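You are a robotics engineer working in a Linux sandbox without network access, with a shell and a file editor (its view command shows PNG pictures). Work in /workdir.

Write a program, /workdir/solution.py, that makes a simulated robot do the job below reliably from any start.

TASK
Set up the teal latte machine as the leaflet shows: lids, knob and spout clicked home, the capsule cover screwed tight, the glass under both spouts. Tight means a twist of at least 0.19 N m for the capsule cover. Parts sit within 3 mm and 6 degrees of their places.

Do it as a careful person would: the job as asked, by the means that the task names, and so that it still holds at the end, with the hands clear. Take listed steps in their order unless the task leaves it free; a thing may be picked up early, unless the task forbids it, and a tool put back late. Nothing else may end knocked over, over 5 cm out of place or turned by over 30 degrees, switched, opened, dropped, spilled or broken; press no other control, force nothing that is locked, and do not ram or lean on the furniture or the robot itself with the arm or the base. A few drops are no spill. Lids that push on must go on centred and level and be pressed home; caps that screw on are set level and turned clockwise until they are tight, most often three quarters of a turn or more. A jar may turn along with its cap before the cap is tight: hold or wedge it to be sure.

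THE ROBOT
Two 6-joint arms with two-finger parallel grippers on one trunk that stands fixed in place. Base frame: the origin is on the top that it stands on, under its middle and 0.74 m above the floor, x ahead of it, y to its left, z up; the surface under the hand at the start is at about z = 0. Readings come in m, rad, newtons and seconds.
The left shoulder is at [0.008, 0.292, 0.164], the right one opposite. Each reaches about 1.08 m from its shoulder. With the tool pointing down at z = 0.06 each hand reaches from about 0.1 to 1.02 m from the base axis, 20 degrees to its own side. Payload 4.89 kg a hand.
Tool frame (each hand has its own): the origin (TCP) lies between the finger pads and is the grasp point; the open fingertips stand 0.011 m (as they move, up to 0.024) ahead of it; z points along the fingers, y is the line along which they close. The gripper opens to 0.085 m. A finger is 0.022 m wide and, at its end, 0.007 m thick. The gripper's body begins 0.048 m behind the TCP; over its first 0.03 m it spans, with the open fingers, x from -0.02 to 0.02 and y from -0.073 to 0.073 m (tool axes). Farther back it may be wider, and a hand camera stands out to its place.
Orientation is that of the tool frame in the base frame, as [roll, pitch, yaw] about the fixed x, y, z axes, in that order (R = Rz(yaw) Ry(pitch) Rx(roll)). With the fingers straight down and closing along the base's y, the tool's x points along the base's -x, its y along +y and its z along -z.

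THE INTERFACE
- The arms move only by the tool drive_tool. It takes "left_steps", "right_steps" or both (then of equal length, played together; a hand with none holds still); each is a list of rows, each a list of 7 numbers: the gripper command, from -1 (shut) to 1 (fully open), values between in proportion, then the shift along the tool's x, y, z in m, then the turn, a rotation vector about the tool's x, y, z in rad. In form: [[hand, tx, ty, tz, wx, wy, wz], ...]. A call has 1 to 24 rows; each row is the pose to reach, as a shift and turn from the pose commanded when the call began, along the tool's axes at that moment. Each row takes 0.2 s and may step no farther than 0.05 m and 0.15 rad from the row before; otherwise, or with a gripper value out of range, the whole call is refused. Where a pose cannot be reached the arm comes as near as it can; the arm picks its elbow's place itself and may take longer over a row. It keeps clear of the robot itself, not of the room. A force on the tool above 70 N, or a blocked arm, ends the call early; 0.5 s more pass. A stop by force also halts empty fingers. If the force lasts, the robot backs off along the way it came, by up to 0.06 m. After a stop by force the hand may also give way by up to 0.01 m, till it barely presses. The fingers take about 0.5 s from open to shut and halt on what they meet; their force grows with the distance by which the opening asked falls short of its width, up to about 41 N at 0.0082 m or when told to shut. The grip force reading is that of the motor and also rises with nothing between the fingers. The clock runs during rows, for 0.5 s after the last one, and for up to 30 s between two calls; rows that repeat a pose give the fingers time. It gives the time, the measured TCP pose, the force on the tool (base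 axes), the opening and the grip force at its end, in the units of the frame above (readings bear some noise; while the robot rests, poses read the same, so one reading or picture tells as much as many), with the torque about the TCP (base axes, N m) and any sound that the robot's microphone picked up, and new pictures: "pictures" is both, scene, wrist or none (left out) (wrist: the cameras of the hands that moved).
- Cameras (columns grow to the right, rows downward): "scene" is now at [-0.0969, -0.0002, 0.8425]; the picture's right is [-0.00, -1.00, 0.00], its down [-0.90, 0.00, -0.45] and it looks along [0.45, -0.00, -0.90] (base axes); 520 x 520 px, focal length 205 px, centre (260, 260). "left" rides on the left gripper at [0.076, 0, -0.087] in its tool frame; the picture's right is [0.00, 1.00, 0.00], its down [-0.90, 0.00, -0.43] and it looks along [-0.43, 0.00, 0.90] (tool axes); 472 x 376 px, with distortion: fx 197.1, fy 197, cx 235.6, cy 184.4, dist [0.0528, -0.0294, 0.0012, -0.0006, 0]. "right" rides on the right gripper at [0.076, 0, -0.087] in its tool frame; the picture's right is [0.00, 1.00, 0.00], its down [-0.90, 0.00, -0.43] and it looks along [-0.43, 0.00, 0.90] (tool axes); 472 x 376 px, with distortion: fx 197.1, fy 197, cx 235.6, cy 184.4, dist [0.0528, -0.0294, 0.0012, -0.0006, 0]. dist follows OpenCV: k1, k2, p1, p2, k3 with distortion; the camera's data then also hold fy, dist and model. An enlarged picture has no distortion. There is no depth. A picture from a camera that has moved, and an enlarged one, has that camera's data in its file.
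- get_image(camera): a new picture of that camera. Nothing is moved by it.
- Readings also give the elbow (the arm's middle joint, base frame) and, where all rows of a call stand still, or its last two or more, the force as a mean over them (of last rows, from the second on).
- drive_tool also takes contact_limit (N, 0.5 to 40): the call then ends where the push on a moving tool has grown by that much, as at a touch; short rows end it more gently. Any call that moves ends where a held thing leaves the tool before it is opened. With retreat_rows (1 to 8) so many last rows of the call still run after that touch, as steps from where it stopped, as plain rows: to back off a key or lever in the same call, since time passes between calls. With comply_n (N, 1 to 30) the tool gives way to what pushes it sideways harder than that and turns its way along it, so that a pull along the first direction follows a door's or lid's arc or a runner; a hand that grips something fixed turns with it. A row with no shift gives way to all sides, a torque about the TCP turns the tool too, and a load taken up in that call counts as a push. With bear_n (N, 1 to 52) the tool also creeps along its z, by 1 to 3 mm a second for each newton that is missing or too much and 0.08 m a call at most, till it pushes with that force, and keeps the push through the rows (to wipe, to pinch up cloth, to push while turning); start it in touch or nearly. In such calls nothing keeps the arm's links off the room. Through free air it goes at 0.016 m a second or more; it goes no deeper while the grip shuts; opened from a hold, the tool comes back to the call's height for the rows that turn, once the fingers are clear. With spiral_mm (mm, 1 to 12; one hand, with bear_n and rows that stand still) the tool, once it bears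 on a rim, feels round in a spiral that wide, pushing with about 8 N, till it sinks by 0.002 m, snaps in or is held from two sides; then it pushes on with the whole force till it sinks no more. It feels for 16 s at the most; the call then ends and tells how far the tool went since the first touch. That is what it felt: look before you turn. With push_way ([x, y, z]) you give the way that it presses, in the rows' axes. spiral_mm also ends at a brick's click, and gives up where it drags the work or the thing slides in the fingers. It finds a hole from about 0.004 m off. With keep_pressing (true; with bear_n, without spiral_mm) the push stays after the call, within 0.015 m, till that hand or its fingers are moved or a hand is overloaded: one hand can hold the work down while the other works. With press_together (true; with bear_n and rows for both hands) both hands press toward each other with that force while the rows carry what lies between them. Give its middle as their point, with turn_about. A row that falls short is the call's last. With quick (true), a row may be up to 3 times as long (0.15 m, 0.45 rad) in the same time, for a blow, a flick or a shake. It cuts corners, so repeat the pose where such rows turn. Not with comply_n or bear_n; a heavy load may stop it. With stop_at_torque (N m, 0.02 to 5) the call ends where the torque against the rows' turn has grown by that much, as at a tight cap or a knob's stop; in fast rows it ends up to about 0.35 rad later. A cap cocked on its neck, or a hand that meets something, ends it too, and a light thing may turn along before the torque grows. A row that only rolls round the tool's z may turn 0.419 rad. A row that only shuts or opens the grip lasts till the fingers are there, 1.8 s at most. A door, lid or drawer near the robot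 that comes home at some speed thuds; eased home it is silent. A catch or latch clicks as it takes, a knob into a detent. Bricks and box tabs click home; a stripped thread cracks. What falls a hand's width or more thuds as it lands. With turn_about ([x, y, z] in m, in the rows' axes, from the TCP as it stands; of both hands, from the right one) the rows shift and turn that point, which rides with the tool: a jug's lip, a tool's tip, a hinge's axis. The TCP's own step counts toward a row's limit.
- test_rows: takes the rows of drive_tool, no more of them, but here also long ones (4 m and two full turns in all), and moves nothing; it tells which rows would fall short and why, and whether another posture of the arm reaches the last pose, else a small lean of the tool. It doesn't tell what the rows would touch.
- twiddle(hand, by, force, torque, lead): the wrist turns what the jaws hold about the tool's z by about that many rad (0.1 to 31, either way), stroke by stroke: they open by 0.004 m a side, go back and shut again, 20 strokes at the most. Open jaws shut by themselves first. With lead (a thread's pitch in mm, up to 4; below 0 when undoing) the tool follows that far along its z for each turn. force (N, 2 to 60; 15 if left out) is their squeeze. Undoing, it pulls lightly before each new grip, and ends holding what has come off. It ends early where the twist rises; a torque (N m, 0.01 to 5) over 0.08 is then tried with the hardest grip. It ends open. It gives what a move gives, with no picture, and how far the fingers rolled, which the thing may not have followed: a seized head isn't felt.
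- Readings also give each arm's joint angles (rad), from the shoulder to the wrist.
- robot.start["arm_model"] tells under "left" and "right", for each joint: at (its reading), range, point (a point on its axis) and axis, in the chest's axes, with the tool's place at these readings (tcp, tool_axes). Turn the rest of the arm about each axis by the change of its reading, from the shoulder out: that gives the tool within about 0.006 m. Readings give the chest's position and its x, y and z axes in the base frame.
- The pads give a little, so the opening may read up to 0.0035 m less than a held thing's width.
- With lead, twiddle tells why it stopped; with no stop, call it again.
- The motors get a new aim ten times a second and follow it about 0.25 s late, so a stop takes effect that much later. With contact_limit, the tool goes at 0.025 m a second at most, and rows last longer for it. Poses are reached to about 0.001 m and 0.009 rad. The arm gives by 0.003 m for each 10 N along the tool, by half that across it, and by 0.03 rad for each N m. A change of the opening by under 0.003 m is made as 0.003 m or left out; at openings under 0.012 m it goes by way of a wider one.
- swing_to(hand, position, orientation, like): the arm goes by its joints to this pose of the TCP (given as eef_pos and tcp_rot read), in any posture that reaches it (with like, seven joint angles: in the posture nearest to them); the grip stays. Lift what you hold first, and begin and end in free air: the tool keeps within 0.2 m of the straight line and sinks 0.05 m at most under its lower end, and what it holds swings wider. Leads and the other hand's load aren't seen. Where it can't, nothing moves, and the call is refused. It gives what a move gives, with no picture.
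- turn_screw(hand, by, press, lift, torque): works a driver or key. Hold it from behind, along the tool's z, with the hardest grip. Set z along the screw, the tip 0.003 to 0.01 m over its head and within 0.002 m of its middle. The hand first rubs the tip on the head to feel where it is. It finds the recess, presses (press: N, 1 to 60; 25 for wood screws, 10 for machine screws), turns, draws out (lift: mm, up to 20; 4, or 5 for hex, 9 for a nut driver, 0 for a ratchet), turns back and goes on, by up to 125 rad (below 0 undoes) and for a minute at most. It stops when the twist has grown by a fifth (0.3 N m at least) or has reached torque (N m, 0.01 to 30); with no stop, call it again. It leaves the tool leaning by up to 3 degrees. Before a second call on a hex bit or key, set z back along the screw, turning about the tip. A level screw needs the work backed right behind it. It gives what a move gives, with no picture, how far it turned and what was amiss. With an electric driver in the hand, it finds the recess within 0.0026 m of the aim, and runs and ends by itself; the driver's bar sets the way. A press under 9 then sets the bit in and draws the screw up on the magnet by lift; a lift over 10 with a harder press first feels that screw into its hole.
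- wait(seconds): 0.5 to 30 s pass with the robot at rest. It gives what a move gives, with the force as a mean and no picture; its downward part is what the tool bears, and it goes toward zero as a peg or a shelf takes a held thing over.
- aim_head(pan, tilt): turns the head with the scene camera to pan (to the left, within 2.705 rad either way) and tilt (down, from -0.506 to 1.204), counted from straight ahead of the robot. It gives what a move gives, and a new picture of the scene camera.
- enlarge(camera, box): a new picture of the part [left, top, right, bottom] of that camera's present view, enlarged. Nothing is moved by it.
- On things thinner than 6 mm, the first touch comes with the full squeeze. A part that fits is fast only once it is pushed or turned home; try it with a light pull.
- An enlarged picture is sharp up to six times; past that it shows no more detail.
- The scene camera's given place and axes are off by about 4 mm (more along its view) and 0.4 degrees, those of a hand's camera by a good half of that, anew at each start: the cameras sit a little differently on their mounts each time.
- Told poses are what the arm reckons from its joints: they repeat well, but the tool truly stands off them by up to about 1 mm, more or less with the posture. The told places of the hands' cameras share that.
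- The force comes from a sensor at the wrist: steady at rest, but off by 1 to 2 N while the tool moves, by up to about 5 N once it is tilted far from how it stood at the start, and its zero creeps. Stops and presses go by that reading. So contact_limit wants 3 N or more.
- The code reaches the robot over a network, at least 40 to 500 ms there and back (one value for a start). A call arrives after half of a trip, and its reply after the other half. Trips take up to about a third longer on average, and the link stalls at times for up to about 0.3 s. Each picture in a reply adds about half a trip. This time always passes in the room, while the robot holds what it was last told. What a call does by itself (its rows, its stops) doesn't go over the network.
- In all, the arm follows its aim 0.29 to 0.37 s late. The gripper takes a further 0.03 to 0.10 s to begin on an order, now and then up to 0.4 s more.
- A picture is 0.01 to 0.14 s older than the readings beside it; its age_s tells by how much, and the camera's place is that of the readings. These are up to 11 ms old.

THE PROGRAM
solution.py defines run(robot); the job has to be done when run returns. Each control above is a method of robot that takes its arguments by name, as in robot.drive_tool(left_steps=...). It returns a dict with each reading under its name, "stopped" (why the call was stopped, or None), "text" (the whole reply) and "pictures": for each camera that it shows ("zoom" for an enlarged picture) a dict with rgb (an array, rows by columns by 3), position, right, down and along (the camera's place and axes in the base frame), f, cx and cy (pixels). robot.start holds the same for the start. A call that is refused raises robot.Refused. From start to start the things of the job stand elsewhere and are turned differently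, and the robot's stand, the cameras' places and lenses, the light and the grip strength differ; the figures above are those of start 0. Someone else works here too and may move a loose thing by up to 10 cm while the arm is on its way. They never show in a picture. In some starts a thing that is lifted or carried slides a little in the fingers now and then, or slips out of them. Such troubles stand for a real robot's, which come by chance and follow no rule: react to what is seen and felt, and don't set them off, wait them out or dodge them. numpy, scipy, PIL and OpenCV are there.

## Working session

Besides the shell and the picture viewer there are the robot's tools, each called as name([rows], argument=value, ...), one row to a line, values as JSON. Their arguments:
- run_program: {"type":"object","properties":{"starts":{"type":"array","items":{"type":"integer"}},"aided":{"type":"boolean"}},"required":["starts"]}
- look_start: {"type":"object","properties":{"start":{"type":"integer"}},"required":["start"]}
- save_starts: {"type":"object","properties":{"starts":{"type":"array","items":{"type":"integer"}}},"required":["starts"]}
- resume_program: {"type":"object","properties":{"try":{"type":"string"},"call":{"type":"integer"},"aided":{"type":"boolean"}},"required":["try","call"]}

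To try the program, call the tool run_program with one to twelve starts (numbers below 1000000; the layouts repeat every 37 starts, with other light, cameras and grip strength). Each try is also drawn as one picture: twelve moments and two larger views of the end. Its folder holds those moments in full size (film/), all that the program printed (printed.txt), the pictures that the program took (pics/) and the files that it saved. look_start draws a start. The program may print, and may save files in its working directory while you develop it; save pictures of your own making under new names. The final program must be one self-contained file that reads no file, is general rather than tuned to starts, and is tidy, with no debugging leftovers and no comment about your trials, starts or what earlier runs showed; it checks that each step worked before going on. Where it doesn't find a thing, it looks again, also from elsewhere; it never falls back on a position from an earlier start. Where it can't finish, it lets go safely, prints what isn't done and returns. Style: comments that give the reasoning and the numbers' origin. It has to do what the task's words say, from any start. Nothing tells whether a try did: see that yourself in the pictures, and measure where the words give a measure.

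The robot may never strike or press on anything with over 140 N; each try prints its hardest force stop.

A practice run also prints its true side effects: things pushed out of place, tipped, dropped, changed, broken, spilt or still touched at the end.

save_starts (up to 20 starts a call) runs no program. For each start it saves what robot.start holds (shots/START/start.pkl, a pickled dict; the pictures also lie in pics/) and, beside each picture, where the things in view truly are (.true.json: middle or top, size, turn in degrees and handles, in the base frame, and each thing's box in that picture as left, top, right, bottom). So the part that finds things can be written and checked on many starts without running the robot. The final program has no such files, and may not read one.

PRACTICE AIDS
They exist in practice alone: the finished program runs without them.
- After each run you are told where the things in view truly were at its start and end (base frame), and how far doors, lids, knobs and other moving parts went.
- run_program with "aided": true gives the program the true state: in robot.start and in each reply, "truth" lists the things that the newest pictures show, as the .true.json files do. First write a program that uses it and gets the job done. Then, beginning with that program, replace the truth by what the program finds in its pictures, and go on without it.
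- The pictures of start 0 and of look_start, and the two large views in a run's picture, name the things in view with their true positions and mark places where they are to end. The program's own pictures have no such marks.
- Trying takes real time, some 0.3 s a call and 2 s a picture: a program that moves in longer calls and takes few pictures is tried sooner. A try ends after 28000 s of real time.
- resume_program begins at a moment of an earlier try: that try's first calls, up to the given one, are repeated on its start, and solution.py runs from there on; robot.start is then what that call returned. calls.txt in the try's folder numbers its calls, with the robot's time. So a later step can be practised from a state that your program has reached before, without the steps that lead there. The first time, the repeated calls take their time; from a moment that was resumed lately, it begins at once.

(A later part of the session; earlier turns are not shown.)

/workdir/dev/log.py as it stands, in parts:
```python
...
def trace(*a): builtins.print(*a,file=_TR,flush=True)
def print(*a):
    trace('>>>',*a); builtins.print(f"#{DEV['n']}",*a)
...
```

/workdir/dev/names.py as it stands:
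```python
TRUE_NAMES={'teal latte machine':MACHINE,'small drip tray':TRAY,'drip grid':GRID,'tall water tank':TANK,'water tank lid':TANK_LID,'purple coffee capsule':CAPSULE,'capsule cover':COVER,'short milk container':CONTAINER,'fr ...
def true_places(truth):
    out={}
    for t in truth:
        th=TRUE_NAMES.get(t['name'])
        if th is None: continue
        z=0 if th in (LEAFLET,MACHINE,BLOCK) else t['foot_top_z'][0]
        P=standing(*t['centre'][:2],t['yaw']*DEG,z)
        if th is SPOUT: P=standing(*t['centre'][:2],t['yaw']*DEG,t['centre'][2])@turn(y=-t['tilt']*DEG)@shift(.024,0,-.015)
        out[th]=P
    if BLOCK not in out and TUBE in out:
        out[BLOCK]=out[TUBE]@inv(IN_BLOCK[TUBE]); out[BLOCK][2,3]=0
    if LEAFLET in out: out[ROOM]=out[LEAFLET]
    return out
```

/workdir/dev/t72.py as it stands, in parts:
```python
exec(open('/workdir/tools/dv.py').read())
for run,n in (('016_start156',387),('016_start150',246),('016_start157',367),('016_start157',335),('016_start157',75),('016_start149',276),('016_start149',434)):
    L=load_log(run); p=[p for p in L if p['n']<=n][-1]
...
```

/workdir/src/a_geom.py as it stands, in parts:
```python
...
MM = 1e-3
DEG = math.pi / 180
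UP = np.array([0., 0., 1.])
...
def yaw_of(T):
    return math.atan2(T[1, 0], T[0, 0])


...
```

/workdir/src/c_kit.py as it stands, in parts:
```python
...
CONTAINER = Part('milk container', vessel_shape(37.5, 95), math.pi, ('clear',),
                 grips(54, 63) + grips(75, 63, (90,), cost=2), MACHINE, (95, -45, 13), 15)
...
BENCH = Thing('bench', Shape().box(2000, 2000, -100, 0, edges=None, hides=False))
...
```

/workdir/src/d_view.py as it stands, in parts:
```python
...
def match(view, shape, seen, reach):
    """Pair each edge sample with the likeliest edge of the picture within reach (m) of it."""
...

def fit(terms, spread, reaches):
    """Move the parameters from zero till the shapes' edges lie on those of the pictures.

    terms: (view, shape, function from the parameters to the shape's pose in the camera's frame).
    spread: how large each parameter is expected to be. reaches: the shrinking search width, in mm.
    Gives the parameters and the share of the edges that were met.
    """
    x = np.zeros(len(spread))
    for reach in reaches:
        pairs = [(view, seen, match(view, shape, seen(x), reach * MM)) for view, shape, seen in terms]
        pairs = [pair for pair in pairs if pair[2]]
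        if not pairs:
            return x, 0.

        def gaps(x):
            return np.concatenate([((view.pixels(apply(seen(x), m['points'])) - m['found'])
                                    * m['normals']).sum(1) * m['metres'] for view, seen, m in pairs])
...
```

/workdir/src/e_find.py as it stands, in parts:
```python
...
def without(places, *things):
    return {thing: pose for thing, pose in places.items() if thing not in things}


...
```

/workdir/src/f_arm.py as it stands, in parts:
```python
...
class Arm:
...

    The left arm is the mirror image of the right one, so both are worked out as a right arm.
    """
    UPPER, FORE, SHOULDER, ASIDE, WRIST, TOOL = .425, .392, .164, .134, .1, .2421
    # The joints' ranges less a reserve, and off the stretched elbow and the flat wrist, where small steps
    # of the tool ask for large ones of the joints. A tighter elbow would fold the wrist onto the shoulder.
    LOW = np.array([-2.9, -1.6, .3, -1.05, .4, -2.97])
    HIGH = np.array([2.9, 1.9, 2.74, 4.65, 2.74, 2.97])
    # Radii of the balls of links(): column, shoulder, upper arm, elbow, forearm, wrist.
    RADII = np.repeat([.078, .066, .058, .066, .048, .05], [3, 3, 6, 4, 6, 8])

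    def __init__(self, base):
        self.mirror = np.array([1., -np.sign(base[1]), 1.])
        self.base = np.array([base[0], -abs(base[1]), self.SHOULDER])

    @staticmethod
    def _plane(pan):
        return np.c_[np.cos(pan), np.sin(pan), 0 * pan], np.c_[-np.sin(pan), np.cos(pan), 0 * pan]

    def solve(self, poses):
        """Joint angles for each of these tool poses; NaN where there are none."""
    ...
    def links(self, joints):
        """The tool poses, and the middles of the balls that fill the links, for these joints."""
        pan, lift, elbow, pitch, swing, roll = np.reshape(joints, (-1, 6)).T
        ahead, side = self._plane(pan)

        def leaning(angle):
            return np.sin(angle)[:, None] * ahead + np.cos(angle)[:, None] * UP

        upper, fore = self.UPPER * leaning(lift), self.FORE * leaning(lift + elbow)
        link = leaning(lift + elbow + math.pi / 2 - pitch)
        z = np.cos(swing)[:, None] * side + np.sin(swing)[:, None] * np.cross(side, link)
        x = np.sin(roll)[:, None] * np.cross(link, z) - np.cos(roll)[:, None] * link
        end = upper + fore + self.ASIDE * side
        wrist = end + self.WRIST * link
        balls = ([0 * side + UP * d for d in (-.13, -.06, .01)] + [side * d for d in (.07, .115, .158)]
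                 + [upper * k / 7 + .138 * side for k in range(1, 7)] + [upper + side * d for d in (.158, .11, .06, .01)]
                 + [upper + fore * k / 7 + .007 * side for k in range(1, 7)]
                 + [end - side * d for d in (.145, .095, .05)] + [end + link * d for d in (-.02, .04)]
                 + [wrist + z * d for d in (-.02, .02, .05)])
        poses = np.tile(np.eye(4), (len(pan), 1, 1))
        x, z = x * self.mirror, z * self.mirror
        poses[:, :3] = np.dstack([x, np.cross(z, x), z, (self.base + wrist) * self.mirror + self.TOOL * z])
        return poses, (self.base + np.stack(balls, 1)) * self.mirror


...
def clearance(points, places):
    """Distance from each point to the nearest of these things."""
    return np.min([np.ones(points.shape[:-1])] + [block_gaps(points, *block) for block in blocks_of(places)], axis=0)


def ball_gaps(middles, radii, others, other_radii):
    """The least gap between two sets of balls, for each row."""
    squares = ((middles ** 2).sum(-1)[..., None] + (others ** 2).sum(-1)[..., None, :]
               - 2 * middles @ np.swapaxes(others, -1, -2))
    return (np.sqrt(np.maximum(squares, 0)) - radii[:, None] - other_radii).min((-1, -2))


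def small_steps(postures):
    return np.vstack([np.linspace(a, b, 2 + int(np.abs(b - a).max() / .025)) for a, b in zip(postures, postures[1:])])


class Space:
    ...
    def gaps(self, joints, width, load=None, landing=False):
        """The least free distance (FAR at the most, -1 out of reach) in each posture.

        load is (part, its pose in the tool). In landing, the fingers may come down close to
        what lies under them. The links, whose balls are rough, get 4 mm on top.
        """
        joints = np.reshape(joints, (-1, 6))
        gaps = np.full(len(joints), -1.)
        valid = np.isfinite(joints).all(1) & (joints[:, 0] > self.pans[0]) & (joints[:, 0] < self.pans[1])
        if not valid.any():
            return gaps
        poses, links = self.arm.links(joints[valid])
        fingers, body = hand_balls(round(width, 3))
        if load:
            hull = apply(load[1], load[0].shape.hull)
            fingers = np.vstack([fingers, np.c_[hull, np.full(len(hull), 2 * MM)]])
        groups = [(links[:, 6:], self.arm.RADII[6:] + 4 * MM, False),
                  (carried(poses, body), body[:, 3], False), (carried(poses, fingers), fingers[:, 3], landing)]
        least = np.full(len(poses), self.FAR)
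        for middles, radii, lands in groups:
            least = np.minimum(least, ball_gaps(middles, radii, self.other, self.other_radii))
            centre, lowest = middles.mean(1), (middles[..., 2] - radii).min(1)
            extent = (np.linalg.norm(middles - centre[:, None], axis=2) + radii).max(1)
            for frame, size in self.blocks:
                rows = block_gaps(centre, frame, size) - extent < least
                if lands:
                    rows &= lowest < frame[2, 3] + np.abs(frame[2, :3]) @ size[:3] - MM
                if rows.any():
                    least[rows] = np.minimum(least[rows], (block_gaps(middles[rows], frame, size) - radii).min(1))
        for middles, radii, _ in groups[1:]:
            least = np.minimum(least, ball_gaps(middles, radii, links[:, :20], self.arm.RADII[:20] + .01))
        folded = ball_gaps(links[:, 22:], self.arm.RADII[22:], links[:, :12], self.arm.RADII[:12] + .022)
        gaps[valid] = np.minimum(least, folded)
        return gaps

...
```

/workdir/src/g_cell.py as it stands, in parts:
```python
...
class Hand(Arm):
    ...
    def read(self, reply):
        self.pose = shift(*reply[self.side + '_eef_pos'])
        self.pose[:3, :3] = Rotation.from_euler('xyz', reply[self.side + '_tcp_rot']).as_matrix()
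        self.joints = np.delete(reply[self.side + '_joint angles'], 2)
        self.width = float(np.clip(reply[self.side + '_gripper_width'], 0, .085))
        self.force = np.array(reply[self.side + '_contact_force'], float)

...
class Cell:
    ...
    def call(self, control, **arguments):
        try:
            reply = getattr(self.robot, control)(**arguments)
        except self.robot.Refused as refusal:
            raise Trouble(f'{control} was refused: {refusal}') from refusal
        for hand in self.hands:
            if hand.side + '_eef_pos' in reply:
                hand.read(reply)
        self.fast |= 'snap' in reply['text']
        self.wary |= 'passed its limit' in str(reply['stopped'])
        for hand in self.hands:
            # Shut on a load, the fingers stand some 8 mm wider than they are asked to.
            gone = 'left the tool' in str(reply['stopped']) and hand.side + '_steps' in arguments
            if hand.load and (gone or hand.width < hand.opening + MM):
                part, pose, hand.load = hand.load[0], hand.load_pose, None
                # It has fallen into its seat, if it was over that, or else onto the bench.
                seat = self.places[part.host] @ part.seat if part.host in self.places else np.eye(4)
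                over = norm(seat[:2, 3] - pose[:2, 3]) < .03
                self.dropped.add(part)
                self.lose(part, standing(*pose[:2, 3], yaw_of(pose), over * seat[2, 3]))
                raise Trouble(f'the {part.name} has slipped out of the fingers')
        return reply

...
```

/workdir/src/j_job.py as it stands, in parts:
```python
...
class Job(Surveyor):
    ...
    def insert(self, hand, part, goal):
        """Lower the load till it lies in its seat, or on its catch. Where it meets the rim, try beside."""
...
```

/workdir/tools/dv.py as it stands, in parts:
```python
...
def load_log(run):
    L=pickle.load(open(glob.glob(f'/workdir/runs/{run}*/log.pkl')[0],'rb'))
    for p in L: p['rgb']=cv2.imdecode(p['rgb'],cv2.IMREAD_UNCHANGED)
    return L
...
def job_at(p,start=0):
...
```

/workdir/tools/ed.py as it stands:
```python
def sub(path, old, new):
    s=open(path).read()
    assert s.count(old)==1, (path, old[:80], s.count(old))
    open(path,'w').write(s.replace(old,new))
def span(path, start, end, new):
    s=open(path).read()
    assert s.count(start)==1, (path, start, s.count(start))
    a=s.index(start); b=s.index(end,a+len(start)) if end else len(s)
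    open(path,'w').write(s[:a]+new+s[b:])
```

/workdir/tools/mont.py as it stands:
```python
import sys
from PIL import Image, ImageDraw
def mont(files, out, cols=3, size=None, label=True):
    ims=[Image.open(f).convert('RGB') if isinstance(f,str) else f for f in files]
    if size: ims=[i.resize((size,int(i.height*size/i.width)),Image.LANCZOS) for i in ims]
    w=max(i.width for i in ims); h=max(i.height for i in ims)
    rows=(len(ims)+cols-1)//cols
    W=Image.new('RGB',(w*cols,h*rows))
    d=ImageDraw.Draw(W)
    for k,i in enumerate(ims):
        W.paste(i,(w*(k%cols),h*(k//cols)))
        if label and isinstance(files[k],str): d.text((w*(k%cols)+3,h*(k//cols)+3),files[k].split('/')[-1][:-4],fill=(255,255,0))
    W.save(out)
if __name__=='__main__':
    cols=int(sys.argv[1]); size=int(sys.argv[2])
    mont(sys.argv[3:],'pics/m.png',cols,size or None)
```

View /workdir/pics/m.png

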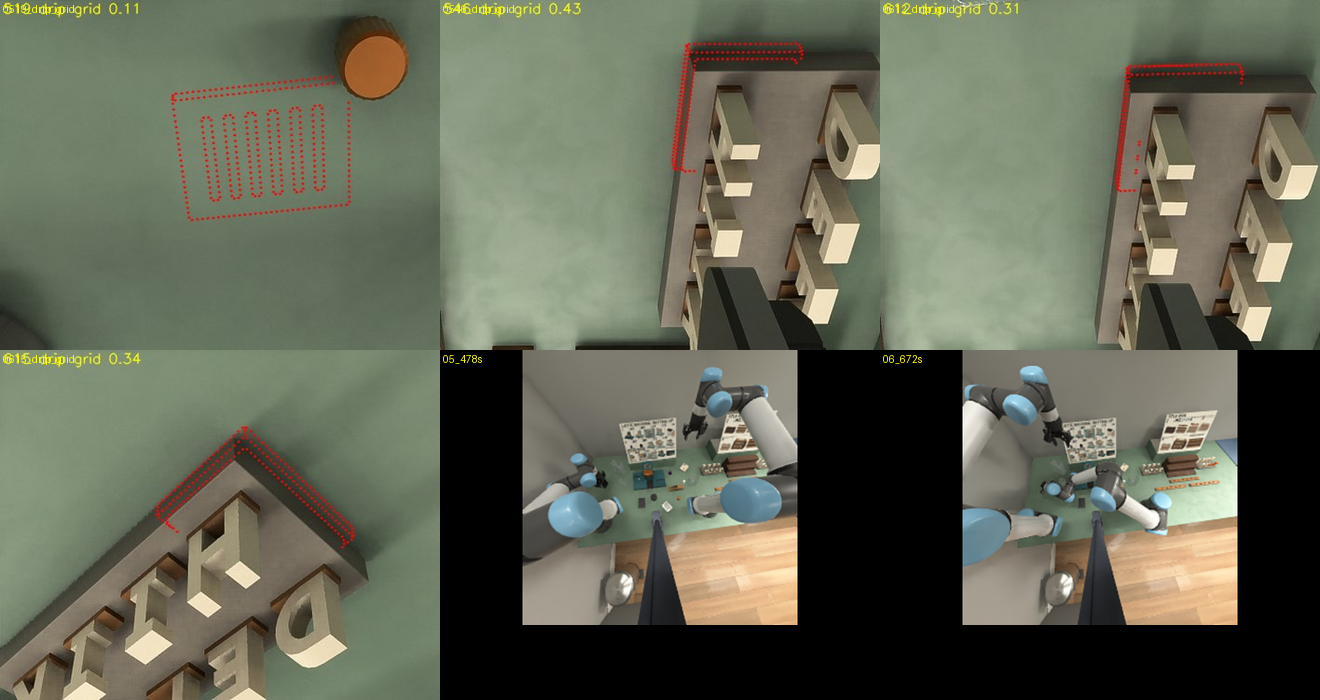

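```bash
cd /workdir && cp -r src data/src_016 && cat > /tmp/e1.py <<'E'
import sys; sys.path.insert(0,'tools')
from ed import sub, span
# fit with a start
sub('src/d_view.py','''def fit(terms, spread, reaches):
    """Move the parameters from zero till''','''def fit(terms, spread, reaches, start=0.):
    """Move the parameters from their start till''')
sub('src/d_view.py',"    x = np.zeros(len(spread))\n","    x = np.zeros(len(spread)) + start\n")
# forearm hull
sub('src/f_arm.py','''    # Radii of the balls of links(): column, shoulder, upper arm, elbow, forearm, wrist.
    RADII = np.repeat([.078, .066, .058, .066, .048, .05], [3, 3, 6, 4, 6, 8])
''','''    # Radii of the balls of links(): column, shoulder, upper arm, elbow, forearm, wrist. The forearm counts
    # as wide as the housings at its ends, and so takes two rows.
    RADII = np.repeat([.078, .066, .062, .066, .05, .05], [3, 3, 6, 4, 12, 8])
''')
sub('src/f_arm.py','''        self.base = np.array([base[0], -abs(base[1]), self.SHOULDER])
''','''        self.base = np.array([base[0], -abs(base[1]), self.SHOULDER])
        # The balls are rough, so the links keep this much more away from things.
        self.margin = 4 * MM
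''')
sub('src/f_arm.py','''                 + [upper + fore * k / 7 + .007 * side for k in range(1, 7)]
''','''                 + [upper + fore * k / 7 + side * d for k in range(1, 7) for d in (-.018, .04 - .004 * k)]
''')
sub('src/f_arm.py','''        what lies under them. The links, whose balls are rough, get 4 mm on top.
''','''        what lies under them.
''')
sub('src/f_arm.py',"self.arm.RADII[6:] + 4 * MM, False)","self.arm.RADII[6:] + self.arm.margin, False)")
sub('src/f_arm.py',"links[:, :20], self.arm.RADII[:20] + .01))","links[:, :24], self.arm.RADII[:24] + 5 * MM))")
sub('src/f_arm.py',"ball_gaps(links[:, 22:], self.arm.RADII[22:], links[:, :12], self.arm.RADII[:12] + .022)","ball_gaps(links[:, -8:], self.arm.RADII[-8:], links[:, :12], self.arm.RADII[:12] + .02)")
sub('src/g_cell.py','''        for hand in self.hands:
            # Shut on a load, the fingers stand some 8 mm wider than they are asked to.
            gone = 'left the tool' in str(reply['stopped']) and hand.side + '_steps' in arguments
            if hand.load and (gone or hand.width < hand.opening + MM):''','''        for hand in self.hands:
            stop = str(hand.side + '_steps' in arguments and reply['stopped'])
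            hand.margin += .012 * ('on something' in stop)
            # Shut on a load, the fingers stand some 8 mm wider than they are asked to.
            if hand.load and ('left the tool' in stop or hand.width < hand.opening + MM):''')
E
python3 /tmp/e1.py; cat dev/t2.py; cat dev/t11.py | head -50
```

```text
exec(open('/workdir/tools/dv.py').read())
from layouts import layout
import time
def goal_of(j,p): return (j.seat_of(p.part) if p.spot is None else p.spot)@p.spin
def show(j,part,p,t,tag=''):
    G=goal_of(j,p); T=G@p.tool; m=inv(j.places[MACHINE])@T
    print(f'  {tag}{part.name:15s} cost {p.cost:5.1f} {p.hand.side:5s} rest {p.rest[0]/DEG:4.0f},{p.rest[1]:.1f} tilt {math.asin(T[2,0])/-DEG:4.0f} w {p.grip.width*1e3:.0f} cam dir {yaw_of(m)/DEG:5.0f} goal {G[:2,3]*1e3} t {time.time()-t:.1f}')
def play(j,quiet=False):
    notes=[]
    for h in j.hands: h.joints=j.rests(h)[0]
    for part in PARTS:
        for _ in range(6):
            if part not in j.places: break
            t=time.time(); p=j.plan(part) or j.detour(part)
            if not p: notes.append('NONE '+part.name); break
            moved=p.part; G=goal_of(j,p)
            if not quiet or p.cost>9: show(j,moved,p,t,'* ' if p.spot is not None else '')
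            j.other(p.hand).joints=p.rest; p.hand.joints=p.hand.solve(raised(backed(G@p.tool),0))[0]
            j.places[moved]=G
            if p.spot is None: break
            notes.append(f'{moved.name} for {part.name}')
        else: notes.append('LOOP '+part.name)
        j.places[part]=j.places[part.host]@part.seat; j.seated.append(part)
    return notes
if __name__=='__main__':
  for i in map(int,sys.argv[2:]):
    j=Job(Fake(i)); j.places.update(true_places(layout(i).values()))
    print('layout',i,[len(j.rests(h)) for h in j.hands], 'start gaps',[j.space(h).gaps(h.joints,.085)*1e3 for h in j.hands])
    t0=time.time(); print(play(j,sys.argv[1]=='q'),f'{time.time()-t0:.0f} s',flush=True)
__name__='x'
exec(open('/workdir/dev/t2.py').read())
H=Job(Fake(0)).hands
def rand_layout(seed):
    r=np.random.default_rng(seed)
    M=standing(r.uniform(.295,.43),r.uniform(-.08,.11),(-90+r.uniform(-5,5))*DEG)
    L=standing(min(.624,M[0,3]+r.uniform(.21,.25)),np.clip(M[1,3]-r.uniform(0,.04),-.07,.08),-90*DEG)
    P={BENCH:np.eye(4),MAST:np.eye(4),MACHINE:M,LEAFLET:L,ROOM:L}
    for th in [BLOCK,TANK,CONTAINER,TANK_LID,FROTHING_LID,TRAY,GRID,GLASS,COVER,CAPSULE,KNOB]:
        while True:
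            T=standing(r.uniform(.05,.55),r.uniform(-.43,.52),r.uniform(0,6.28))
            if norm(T[:2,3]-M[:2,3])>.43: continue
            pts=apply(T,th.shape.hull)
            if clearance(pts,without(P,BENCH)).min()<.024: continue
            lim=.2 if th in (BLOCK,TANK,CONTAINER) else .125
            if min(norm(T[:2,3]-(.06,s*.42)) for s in (1,-1))<lim: continue
            if min(np.linalg.norm(pts[:,None]-h.links(h.joints)[1][0,3:6],axis=2).min() for h in H)<.085: continue
            if th is BLOCK and T[1,3]>-.1: continue
            P[th]=T; break
    for p,o in IN_BLOCK.items(): P[p]=P[BLOCK]@o
    return P
for seed in range(int(sys.argv[1]),int(sys.argv[2])):
    j=Job(Fake(0)); j.places=rand_layout(seed); t0=time.time()
    print('seed',seed,(j.places[MACHINE][:2,3]*1e3).round(),play(j,True),f'{time.time()-t0:.0f} s',flush=True)
```

```bash
cd /workdir && grep -v "review " runs/016_start157/trace.txt | awk '/#350 /,/#39[0-9] /' | cut -c1-200 | head -30; grep -v "review " runs/016_start153/trace.txt | grep "==\|>>>\|identify drip" | cut -c1-150 | sed -n 12,75p
```

```text
#350 t=614 == lose drip tray 
    #350 t=617 drive_tool left p=[336.1 316.6  99.3] F=[1.5 0.6 0.4] M=[-0.07  0.23 -0.01] w=46.1 ff=0.0 hardest press of base, trunk or arm so far: 66 N | stops so far: 1 | stopped in row 7 (left han
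>>> Trouble: the drip tray has slipped out of the fingers.
#350 t=617 == back_off
    #351 t=621 drive_tool left p=[336.2 316.5 169.8] F=[ 1.5  0.2 -0.5] M=[0.02 0.22 0.  ] w=46.1 ff=0.0 hardest press of base, trunk or arm so far: 66 N | stops so far: 1
    #363 identify drip tray -> 0.69 drip tray [297.78 316.36  24.  ] lean 180 vs truth [-0.22  0.36 24.  ] -0.1
    #364 identify drip tray -> 0.70 drip tray [297.72 316.3   24.  ] lean 180 vs truth [-0.28  0.3  24.  ] 0.1
#364 t=621 == detour drip tray
#364 t=621 == righting drip tray
#364 t=621 == take drip tray [right cost 11.7 tilt -45 w 56 BENCH]
    #365 t=659 drive_tool left p=[374.7 -35.6 535.2] F=[ 0.3 -0.1  0. ] M=[ 0.03  0.07 -0.03] w=46.1 ff=0.0 hardest press of base, trunk or arm so far: 66 N | stops so far: 1
    #366 t=660 drive_tool left p=[343.3 -53.  545.1] F=[ 0.5 -0.2  0. ] M=[ 0.05  0.1  -0.02] w=46.1 ff=0.0 hardest press of base, trunk or arm so far: 66 N | stops so far: 1
>>> Trouble: no free way for the right hand.
#366 t=660 == back_off
#378 t=660 == detour drip tray
#378 t=660 == righting drip tray
#378 t=660 == take drip tray [right cost 7.1 tilt -45 w 56 BENCH]
>>> Trouble: no free way for the right hand.
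#378 t=660 == back_off
#390 t=660 == detour drip tray
    #28 identify drip grid -> 0.69 drip grid [216.66 -18.78   0.  ] lean 0 vs truth [-0.34  0.22  0.  ] -0.1
#29 t=76 == go_and_see right milk container  
#31 t=90 == go_and_see left capsule cover  
#35 t=105 == go_and_see left water tank  
#39 t=114 == go_and_see right milk spout  
#43 t=127 == go_and_see left drip tray  
    #47 identify drip tray -> 0.65 drip tray [209.08  85.86   0.  ] lean 0 vs truth [0.08 0.86 0.  ] -0.7
#51 t=152 == tiles
#57 t=152 == go_and_see right patch  
#59 t=163 == go_and_see left patch  
#63 == LAY drip tray (90, 0, 0)
#63 t=176 == take drip tray [left cost 10.5 tilt 20 w 56 BENCH]
#74 t=205 == hand_on drip tray [left cost 10.5 tilt 20 w 56 BENCH] 
#75 t=208 == set_down left 
#82 t=226 == lose drip tray 
#82 t=226 == lose drip tray 
>>> LAID drip tray [0.161, 0.081, 0.037] 90
    #95 identify drip tray -> 0.31 drip tray [166.86  98.5   24.  ] lean 180 vs truth [ 5.86 17.5  24.  ] 88.3
#96 t=232 == tiles
    #103 identify drip tray -> 0.60 drip tray [160.32  93.85  37.  ] lean 90 vs truth [-0.68 12.85 37.  ] 0.3
#103 t=232 == detour drip tray
#103 t=232 == righting drip tray
#103 t=232 == take drip tray [left cost 7.9 tilt -45 w 56 BENCH]
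#125 t=279 == hand_on drip tray [left cost 7.9 tilt -45 w 56 BENCH] 
#125 t=279 == set_down left 
#133 t=314 == lose drip tray 
    #144 identify drip tray -> 0.77 drip tray [360.44 459.8   24.  ] lean 180 vs truth [ 0.44 -0.2  24.  ] 0.1
#144 t=314 == detour drip tray
#144 t=314 == righting drip tray
#144 t=314 == take drip tray [left cost 8.0 tilt -45 w 56 BENCH]
#168 t=356 == hand_on drip tray [left cost 8.0 tilt -45 w 56 BENCH] 
#168 t=356 == set_down left 
#175 t=386 == lose drip tray 
    #186 identify drip tray -> 0.74 drip tray [372.18 460.59  37.  ] lean 90 vs truth [12.18  0.59 37.  ] -0.4
#186 t=386 == detour drip tray
#186 t=386 == righting drip tray
#186 t=386 == righting drip tray 
#186 t=386 == righting drip tray 
#186 t=386 == take drip tray [left cost 3.4 tilt -90 w 56 BENCH]
#205 t=413 == hand_on drip tray [left cost 3.4 tilt -90 w 56 BENCH] 
#205 t=413 == set_down left 
#211 t=436 == lose drip tray 
    #222 identify drip tray -> 0.80 drip tray [379.78 449.42  37.  ] lean 90 vs truth [  0.78 -11.58  37.  ] -0.3
#222 t=436 == detour drip tray
#222 t=436 == righting drip tray
#222 t=436 == righting drip tray 
#222 t=436 == righting drip tray 
#222 t=436 == take drip tray [left cost 3.5 tilt 90 w 56 BENCH]
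#242 t=463 == hand_on drip tray [left cost 3.5 tilt 90 w 56 BENCH] 
#242 t=463 == set_down left 
#249 t=489 == lose drip tray 
    #260 identify drip tray -> 0.69 drip tray [379.24 452.16  37.  ] lean 90 vs truth [ 0.24 13.16 37.  ] 0.2
#260 t=489 == detour drip tray
#260 t=489 == righting drip tray
#260 t=489 == take drip tray [left cost 6.3 tilt -60 w 56 BENCH]
#279 t=520 == hand_on drip tray [left cost 6.3 tilt -60 w 56 BENCH] 
#279 t=520 == set_down left 
#287 t=549 == lose drip tray 
    #296 identify drip tray -> 0.73 drip tray [240.19 198.8   24.  ] lean 180 vs truth [ 1.19 -0.2  24.  ] -0.1
#296 t=549 == detour drip tray
#296 t=549 == righting drip tray
#296 t=549 == take drip tray [left cost 5.1 tilt 60 w 56 BENCH]
#315 t=572 == hand_on drip tray [left cost 5.1 tilt 60 w 56 BENCH] 
#315 t=572 == set_down left 
```

```bash
cd /workdir && for f in runs/01[2-6]_*/trace.txt; do grep -H -m1 "leant\|hardest press\|blocked" $f | cut -c1-330; done; grep -h -B12 -m1 "hardest press" runs/016_start157/trace.txt | grep -v review | cut -c1-250;  grep -v review runs/016_start152/trace.txt | grep -B6 "fell short" | cut -c1-330
```

```text
runs/013_start74/trace.txt:    #267 t=515 drive_tool right p=[ 246.1 -418.9  287.8] F=[ 7.8 -2.4  2. ] M=[-0.31 -0.39  0.58] w=14.3 ff=43.4 the right upper arm leant on something, up to 10 N
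runs/016_start151/trace.txt:    #265 t=419 drive_tool right p=[ 444.5 -214.1   40.6] F=[ 0.6  1.6 -4.9] M=[-0.51 -0.24 -0.19] w=28.2 ff=43.7 the right forearm leant on something, up to 79 N | hardest press of base, trunk or arm so far: 78 N | stops so far: 1 | stopped in row 5 (right hand): the arm was blocked (forearm on someth
runs/016_start155/trace.txt:    #267 t=530 drive_tool right p=[348.6 389.6  52.3] F=[-0.6  0.2 -3.1] M=[ 0.18 -0.3  -0.02] w=68.8 ff=0.1 the right forearm leant on something, up to 19 N
runs/016_start157/trace.txt:    #76 t=202 drive_tool left p=[ 79.  140.1 128.7] F=[ 2.6  3.2 -0.1] M=[-0.21  0.2  -0.42] w=68.8 ff=0.0 the left upper arm leant on something, up to 69 N | hardest press of base, trunk or arm so far: 66 N | stops so far: 1 | stopped in row 10 (left hand): the arm was blocked (upper arm on something
    #75 identify drip tray -> 0.82 drip tray [126.86 140.24  37.  ] lean 90 vs truth [-14.14   0.24  37.  ] 0.4
#75 == LAY drip tray (180, 0, 0)
#75 t=183 == take drip tray [right cost 4.6 tilt 90 w 56 BENCH]
>>> while laying: no free way for the left hand
#75 t=183 == wind_up
#75 t=183 == back_off
    #76 t=202 drive_tool left p=[ 79.  140.1 128.7] F=[ 2.6  3.2 -0.1] M=[-0.21  0.2  -0.42] w=68.8 ff=0.0 the left upper arm leant on something, up to 69 N | hardest press of base, trunk or arm so far: 66 N | stops so far: 1 | stopped in row 10 (lef
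        0.42 tank lid [ 79.13 280.38   0.  ] lean 0 vs truth [  7.13 -10.62   0.  ] -0.6
        0.37 tank lid [ 84.21 273.31   0.  ] lean 0 vs truth [ 12.21 -17.69   0.  ] -0.5
    #59 identify tank lid -> 0.65 tank lid [ 71.12 290.65   0.  ] lean 0 vs truth [-0.88 -0.35  0.  ] -0.8
#59 == LAY capsule (0, 105.7, 0)
#59 t=148 == take capsule [left cost 8.5 tilt -60 w 26 BENCH]
    #61 t=163 drive_tool left p=[185.3 118.3 184.5] F=[ 2.3  0.7 -0.1] M=[-0.15  0.17 -0.04] w=85.0 ff=0.1 left hand out of reach, approached as far as the arm can: row 20 (row 20: the arm would meet the robot's body; short by 0.006 m and 0.122 rad)
>>> while laying: the left hand fell short of its goal
#62 t=164 == wind_up
#62 t=164 == back_off
    #63 t=165 drive_tool left p=[185.5 118.6 192.9] F=[ 1.9  0.9 -0.8] M=[-0.16  0.06 -0.07] w=85.0 ff=0.1 left hand out of reach, approached as far as the arm can: row 1 (row 1: the arm would meet the robot's body; short by 0.005 m and 0.0 rad)
    #64 t=166 drive_tool left p=[170.3  89.  204.5] F=[ 1.9  0.8 -0.2] M=[-0.16  0.13  0.  ] w=85.0 ff=0.1 left hand out of reach, approached as far as the arm can: row 3 (row 3: the arm would meet the robot's body; short by 0.008 m and 0.052 rad)
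>>> Trouble: the left hand fell short of its goal.
```

```bash
cd /workdir && grep -n "margin\|RADII = " src/f_arm.py | head; cat > dev/t74.py <<'E'
exec(open('/workdir/tools/dv.py').read())
import re
for run in ('016_start155','016_start151','016_start157','013_start74','016_start152'):
  L=load_log(run); done=0
  for line in open(f'runs/{run}/trace.txt'):
    m=re.match(r'\s+#(\d+) t=\d+ drive_tool (\w+) p=\[(.*?)\].*(leant on|meet the robot)',line)
    if not m or done>1: continue
    done+=1
    n=int(m[1]); pos=np.array(m[3].split(),float)*MM
    p=min(L,key=lambda p:abs(p['n']-n+.1)); j=job_at(p); h=j.hands[m[2]=='right']
    T=h.pose.copy(); T[:3,3]=pos; q=h.solve(T)[0]
    if not np.isfinite(q).all(): q=h.joints
    P,links=h.links(q)
    print(run,n,m[4],'pic',p['n'],h.pose[:3,3],pos,q)
    for t,pose in j.places.items():
        g=(clearance(links[0],{t:pose})-h.RADII)[3:]
        if g.min()<.03: print('    ',t.name,'ball',g.argmin()+3,round(g.min()*1e3,1),links[0,g.argmin()+3])
E
python3 dev/t74.py
```

```text
17:    RADII = np.repeat([.078, .066, .062, .066, .05, .05], [3, 3, 6, 4, 12, 8])
23:        self.margin = 4 * MM
143:        groups = [(links[:, 6:], self.arm.RADII[6:] + self.arm.margin, False),
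016_start155 267 leant on pic 268 [0.35 0.39 0.05] [0.35 0.39 0.05] [ 1.14  0.91  1.41  3.09  1.81 -2.9 ]
     machine ball 26 1.5 [0.32 0.1  0.19]
016_start155 269 leant on pic 268 [0.35 0.39 0.05] [0.35 0.39 0.05] [ 1.14  0.91  1.41  3.09  1.81 -2.9 ]
     machine ball 26 1.7 [0.32 0.1  0.19]
016_start151 265 leant on pic 263 [ 0.44 -0.21  0.06] [ 0.44 -0.21  0.04] [ 0.63  0.65  2.45  3.65  2.51 -2.2 ]
     drying block ball 29 24.7 [ 0.26 -0.23  0.11]
     milk spout ball 30 28.0 [ 0.23 -0.19  0.11]
     milk container ball 34 29.6 [ 0.28 -0.11  0.15]
     frothing lid ball 34 18.2 [ 0.28 -0.11  0.15]
016_start151 1037 leant on pic 1036 [ 0.2  -0.1   0.03] [ 0.2  -0.1   0.03] [0.78 0.62 1.71 1.59 0.98 0.46]
     machine ball 28 17.3 [0.44 0.05 0.24]
     milk container ball 35 17.2 [ 0.36 -0.1   0.14]
     frothing lid ball 35 6.4 [ 0.36 -0.1   0.14]
     suction tube ball 35 26.9 [ 0.36 -0.1   0.14]
     froth knob ball 35 21.0 [ 0.36 -0.1   0.14]
016_start157 76 leant on pic 75 [0.08 0.14 0.07] [0.08 0.14 0.13] [ 1.78 -0.03  2.52  2.09  2.63 -1.12]
     room ball 12 -9.0 [-0.09  0.47  0.59]
016_start157 77 leant on pic 75 [0.08 0.14 0.07] [0.43 0.27 0.27] [ 1.78  0.17  2.57  2.35  2.63 -1.12]
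     room ball 5 4.6 [-0.09  0.45  0.16]
013_start74 267 leant on pic 265 [ 0.44 -0.29  0.38] [ 0.25 -0.42  0.29] [-0.8  -0.95  2.21  1.26  1.57 -0.8 ]
     mast ball 12 -33.1 [-0.07 -0.06  0.41]
013_start74 268 leant on pic 269 [ 0.22 -0.42  0.27] [ 0.22 -0.42  0.27] [-0.53 -0.66  2.16  1.12  1.81  2.65]
016_start152 61 meet the robot pic 59 [0.18 0.28 0.27] [0.19 0.12 0.18] [ 0.36 -0.56  2.12  1.15  1.75  2.75]
016_start152 63 meet the robot pic 66 [0.1  0.09 0.21] [0.19 0.12 0.19] [ 1.4  -0.17  2.5   2.37  2.59 -1.32]
     mast ball 33 10.4 [-0.04  0.09  0.33]
```

```bash
cd /workdir && grep -v review runs/016_start151/trace.txt | grep -B9 -A3 -m1 "leant" | cut -c1-330; grep -v review runs/016_start151/trace.txt | grep -B5 -A2 "#1037 t" | cut -c1-400; cat > /tmp/x.py <<'E'
exec(open('/workdir/tools/dv.py').read())
L=load_log('016_start151')
for n in (263,266,275,1036):
    p=[p for p in L if p['n']>=n][0]
    print(p['n'],{TRUE_NAMES[k].name:(t['centre'],t.get('tilt')) for k,t in p['truth'].items() if k in TRUE_NAMES}, list(p['places']))
E
python3 /tmp/x.py | cut -c1-900
```

```text
    #250 identify froth knob -> 0.82 froth knob [ 423.66 -149.12   14.  ] lean 90 vs truth [ 0.66 10.88 19.  ] -0.0
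#250 == LAY froth knob (0, 180, 0)
#250 t=382 == take froth knob [right cost 9.0 tilt 60 w 28 BENCH]
    #253 measure froth knob met 0.84 moved [-0.15  0.68  0.17] [ 0.1  -0.18  0.  ] vs truth [ 0.51 11.56 19.17] 0.0
    #256 measure froth knob met 0.81 moved [ 0.03 -0.1   0.1 ] [ 0.13 -0.22  0.  ] vs truth [ 0.54 11.46 19.1 ] 0.0
    #259 measure_load froth knob met 0.78 moved [-0.   -0.05  0.17] [ 0.02 -0.   -0.  ] vs truth [ 0.58 11.1  19.07] 0.0
#259 t=401 == hand_on froth knob [right cost 9.0 tilt 60 w 28 BENCH] 
#259 t=401 == set_down right 
    #263 measure_load froth knob met 0.81 moved [-0.04 -0.06  0.  ] [0.01 0.02 0.  ] vs truth [ 0.01 -0.14 22.5 ] -0.0
    #265 t=419 drive_tool right p=[ 444.5 -214.1   40.6] F=[ 0.6  1.6 -4.9] M=[-0.51 -0.24 -0.19] w=28.2 ff=43.7 the right forearm leant on something, up to 79 N | hardest press of base, trunk or arm so far: 78 N | stops so far: 1 | stopped in row 5 (right hand): the arm was blocked (forearm on something outside); the commanded 
>>> TRUTH MOVED froth knob [0.462, -0.225, 0.029] -> [0.471, -0.219, 0.011] tilt 180
    #266 t=421 drive_tool right p=[ 444.6 -214.3   40.8] F=[ 0.7  2.  -5. ] M=[-0.54 -0.26 -0.23] w=41.6 ff=0.2 hardest press of base, trunk or arm so far: 78 N | stops so far: 1
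    #267 t=424 drive_tool right p=[ 408.2 -191.1   65.2] F=[ 0.5  1.3 -5.1] M=[-0.49 -0.29 -0.15] w=41.6 ff=0.0 hardest press of base, trunk or arm so far: 78 N | stops so far: 1
    #1032 t=1598 drive_tool left p=[ 203.4 -105.    57.5] F=[-1.7 -2.5  0.7] M=[ 0.17 -0.12 -0.32] w=27.5 ff=0.1 hardest press of base, trunk or arm so far: 78 N | stops so far: 1
    #1033 measure milk spout met 0.74 moved [0.15 0.7  0.04] [ 0.01 -0.1   0.  ] vs truth [-14.66  -8.74 -22.  ] -2.0
    #1034 t=1600 drive_tool left p=[ 203.7 -103.7   57.3] F=[-1.3 -2.4 -0.1] M=[ 0.16 -0.03 -0.3 ] w=27.5 ff=0.1 hardest press of base, trunk or arm so far: 78 N | stops so far: 1
    #1035 t=1602 drive_tool left p=[ 202.7 -103.6   26.4] F=[-1.3 -3.   0.9] M=[ 0.23 -0.12 -0.35] w=27.5 ff=0.1 hardest press of base, trunk or arm so far: 78 N | stops so far: 1
    #1036 measure milk spout met 0.70 moved [ 0.59 -0.48 -0.03] [ 0.03 -0.47 -0.  ] vs truth [-14.07  -9.22 -22.07] -1.5
    #1037 t=1604 drive_tool left p=[ 204.5 -103.3   26.3] F=[-1.8 -2.7  0.5] M=[ 0.18 -0.15 -0.32] w=27.5 ff=0.1 the left forearm leant on something, up to 6 N | hardest press of base, trunk or arm so far: 78 N | stops so far: 1
    #1038 t=1605 drive_tool left p=[ 203.6 -103.7   26.2] F=[-1.3 -3.2  0.3] M=[ 0.24 -0.06 -0.39] w=27.5 ff=0.0 the left forearm leant on something, up to 4 N | hardest press of base, trunk or arm so far: 78 N | stops so far: 1
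    #1039 t=1607 drive_tool left p=[ 204.7 -103.4   26.1] F=[-1.5 -3.2  0.8] M=[ 0.24 -0.15 -0.38] w=27.5 ff=0.1 hardest press of base, trunk or arm so far: 78 N | stops so far: 1
263 {'machine': ([0.373, 0.084, 0.092], 0), 'drip tray': ([0.455, 0.301, 0.012], 0), 'drip grid': ([0.202, 0.177, 0.007], 0), 'water tank': ([0.545, 0.469, 0.07], 0), 'capsule': ([0.085, 0.22, 0.013], 0), 'milk container': ([0.322, -0.008, 0.06], 0), 'suction tube': ([0.325, -0.023, 0.083], 0), 'glass': ([0.378, 0.516, 0.038], 0), 'tank lid': ([0.365, 0.408, 0.013], 0), 'capsule cover': ([0.313, 0.308, 0.023], 0), 'frothing lid': ([0.322, -0.008, 0.116], 0), 'froth knob': ([0.46, -0.22, 0.052], 179), 'milk spout': ([0.295, -0.141, 0.038], 3), 'leaflet': ([0.624, 0.08, 0.233], 0), 'drying block': ([0.282, -0.163, 0.018], 0)} ['bench', 'mast', 'leaflet', 'machine', 'room', 'drip grid', 'capsule', 'tank lid', 'capsule cover', 'drying block', 'milk spout', 'water tank', 'drip tray', 'glass', 'milk container', 'frothing lid', 'suction tube']
270 {'machine': ([0.373, 0.084, 0.092], 0), 'drip tray': ([0.455, 0.301, 0.012], 0), 'drip grid': ([0.202, 0.177, 0.007], 0), 'water tank': ([0.545, 0.469, 0.07], 0), 'capsule': ([0.085, 0.22, 0.013], 0), 'milk container': ([0.322, -0.008, 0.06], 0), 'suction tube': ([0.325, -0.023, 0.083], 0), 'glass': ([0.378, 0.516, 0.038], 0), 'tank lid': ([0.365, 0.408, 0.013], 0), 'capsule cover': ([0.313, 0.308, 0.023], 0), 'frothing lid': ([0.322, -0.008, 0.116], 0), 'froth knob': ([0.471, -0.219, 0.011], 180), 'milk spout': ([0.295, -0.141, 0.038], 3), 'leaflet': ([0.624, 0.08, 0.233], 0), 'drying block': ([0.282, -0.163, 0.018], 0)} ['bench', 'mast', 'leaflet', 'machine', 'room', 'drip grid', 'capsule', 'tank lid', 'capsule cover', 'drying block', 'milk spout', 'water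 tank', 'drip tray', 'glass', 'milk container', 'frothing lid', 'suction tube']
275 {'machine': ([0.373, 0.084, 0.092], 0), 'drip tray': ([0.455, 0.301, 0.012], 0), 'drip grid': ([0.202, 0.177, 0.007], 0), 'water tank': ([0.545, 0.469, 0.07], 0), 'capsule': ([0.085, 0.22, 0.013], 0), 'milk container': ([0.322, -0.008, 0.06], 0), 'suction tube': ([0.325, -0.023, 0.083], 0), 'glass': ([0.378, 0.516, 0.038], 0), 'tank lid': ([0.365, 0.408, 0.013], 0), 'capsule cover': ([0.313, 0.308, 0.023], 0), 'frothing lid': ([0.322, -0.008, 0.116], 0), 'froth knob': ([0.471, -0.219, 0.011], 180), 'milk spout': ([0.295, -0.141, 0.038], 3), 'leaflet': ([0.624, 0.08, 0.233], 0), 'drying block': ([0.282, -0.163, 0.018], 0)} ['bench', 'mast', 'leaflet', 'machine', 'room', 'drip grid', 'capsule', 'tank lid', 'capsule cover', 'drying block', 'milk spout', 'water tank', 'drip tray', 'glass', 'milk container', 'frothing lid', 'suction tube']
1036 {'machine': ([0.373, 0.084, 0.092], 0), 'drip tray': ([0.455, 0.301, 0.012], 0), 'drip grid': ([0.202, 0.177, 0.007], 0), 'water tank': ([0.545, 0.469, 0.07], 0), 'capsule': ([0.085, 0.22, 0.013], 0), 'milk container': ([0.323, -0.008, 0.06], 0), 'suction tube': ([0.326, -0.022, 0.083], 0), 'glass': ([0.378, 0.516, 0.038], 0), 'tank lid': ([0.365, 0.408, 0.013], 0), 'capsule cover': ([0.313, 0.308, 0.023], 0), 'frothing lid': ([0.323, -0.008, 0.116], 0), 'froth knob': ([0.327, -0.022, 0.142], 0), 'milk spout': ([0.177, -0.079, 0.006], 90), 'leaflet': ([0.624, 0.08, 0.233], 0), 'drying block': ([0.282, -0.164, 0.018], 0)} ['bench', 'mast', 'leaflet', 'machine', 'room', 'drip grid', 'capsule', 'tank lid', 'capsule cover', 'drying block', 'water tank', 'drip tray', 'glass', 'milk container', 'frothing lid', 'suction tube', 'froth knob', 'milk spout']
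```

```bash
cd /workdir && cat > dev/t75.py <<'E'
exec(open('/workdir/tools/dv.py').read())
def axes(h,q):
    pan,lift,elbow=q[:3]; ahead,side=(v[0] for v in h._plane(np.array([pan])))
    lean=lambda a: math.sin(a)*ahead+math.cos(a)*UP
    up,fo=h.UPPER*lean(lift),h.FORE*lean(lift+elbow)
    f=lambda p:(h.base+p)*h.mirror
    return (lambda s,d:f(up*s+side*d)),(lambda s,d:f(up+fo*s+side*d))
def report(tag,h,qs,places,link):
    best={}
    for d in ((.138,.12,.15) if link==0 else (.007,-.005,.02)):
        S=np.linspace(0,1,41); out=[]
        for q in qs:
            pts=np.array([axes(h,q)[link](s,d) for s in S])
            for t,P in places.items():
                g=clearance(pts,{t:P}); out.append((round(g.min()*1e3,1),t.name,round(S[g.argmin()],2)))
        best[d]=min(out)
    print(tag,best)
for run,n,side,pos in (('016_start155',268,1,(348.6,389.6,52.3)),('016_start151',263,1,(444.5,-214.1,40.6)),('016_start151',1036,0,(204.5,-103.3,26.3))):
    L=load_log(run); p=min(L,key=lambda p:abs(p['n']-n)); j=job_at(p); h=j.hands[side]
    T=h.pose.copy(); T[:3,3]=np.array(pos)*MM; q=h.solve(T)[0]
    report(run+str(n),h,[q],without(j.places,BENCH),1)
L=load_log('016_start149')
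a=[p for p in L if p['n']==42][0]; b=[p for p in L if p['n']==44][0]
j=job_at(a); h=j.hands[1]; way=small_steps([a['hands']['right']['joints'],b['hands']['right']['joints']])
for p in (a,b):
    TP=true_places(p['truth'].values()); print(TP[CONTAINER][:3,3],yaw_of(TP[CONTAINER])/DEG)
    report('149',h,way,{CONTAINER:TP[CONTAINER]},0)
E
python3 dev/t75.py
```

```text
016_start155268 {0.007: (np.float64(71.6), 'machine', np.float64(0.82)), -0.005: (np.float64(61.3), 'machine', np.float64(0.82)), 0.02: (np.float64(83.2), 'machine', np.float64(0.82))}
016_start151263 {0.007: (np.float64(79.1), 'drying block', np.float64(1.0)), -0.005: (np.float64(83.7), 'drying block', np.float64(1.0)), 0.02: (np.float64(76.0), 'drying block', np.float64(1.0))}
016_start1511036 {0.007: (np.float64(66.5), 'machine', np.float64(1.0)), -0.005: (np.float64(66.7), 'machine', np.float64(1.0)), 0.02: (np.float64(67.6), 'machine', np.float64(1.0))}
[ 0.24 -0.33  0.  ] -25.0
149 {0.138: (np.float64(78.2), 'milk container', np.float64(0.0)), 0.12: (np.float64(84.2), 'milk container', np.float64(0.0)), 0.15: (np.float64(76.0), 'milk container', np.float64(0.0))}
[ 0.25 -0.34  0.  ] -22.0
149 {0.138: (np.float64(86.5), 'milk container', np.float64(0.0)), 0.12: (np.float64(92.2), 'milk container', np.float64(0.0)), 0.15: (np.float64(83.4), 'milk container', np.float64(0.0))}
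```

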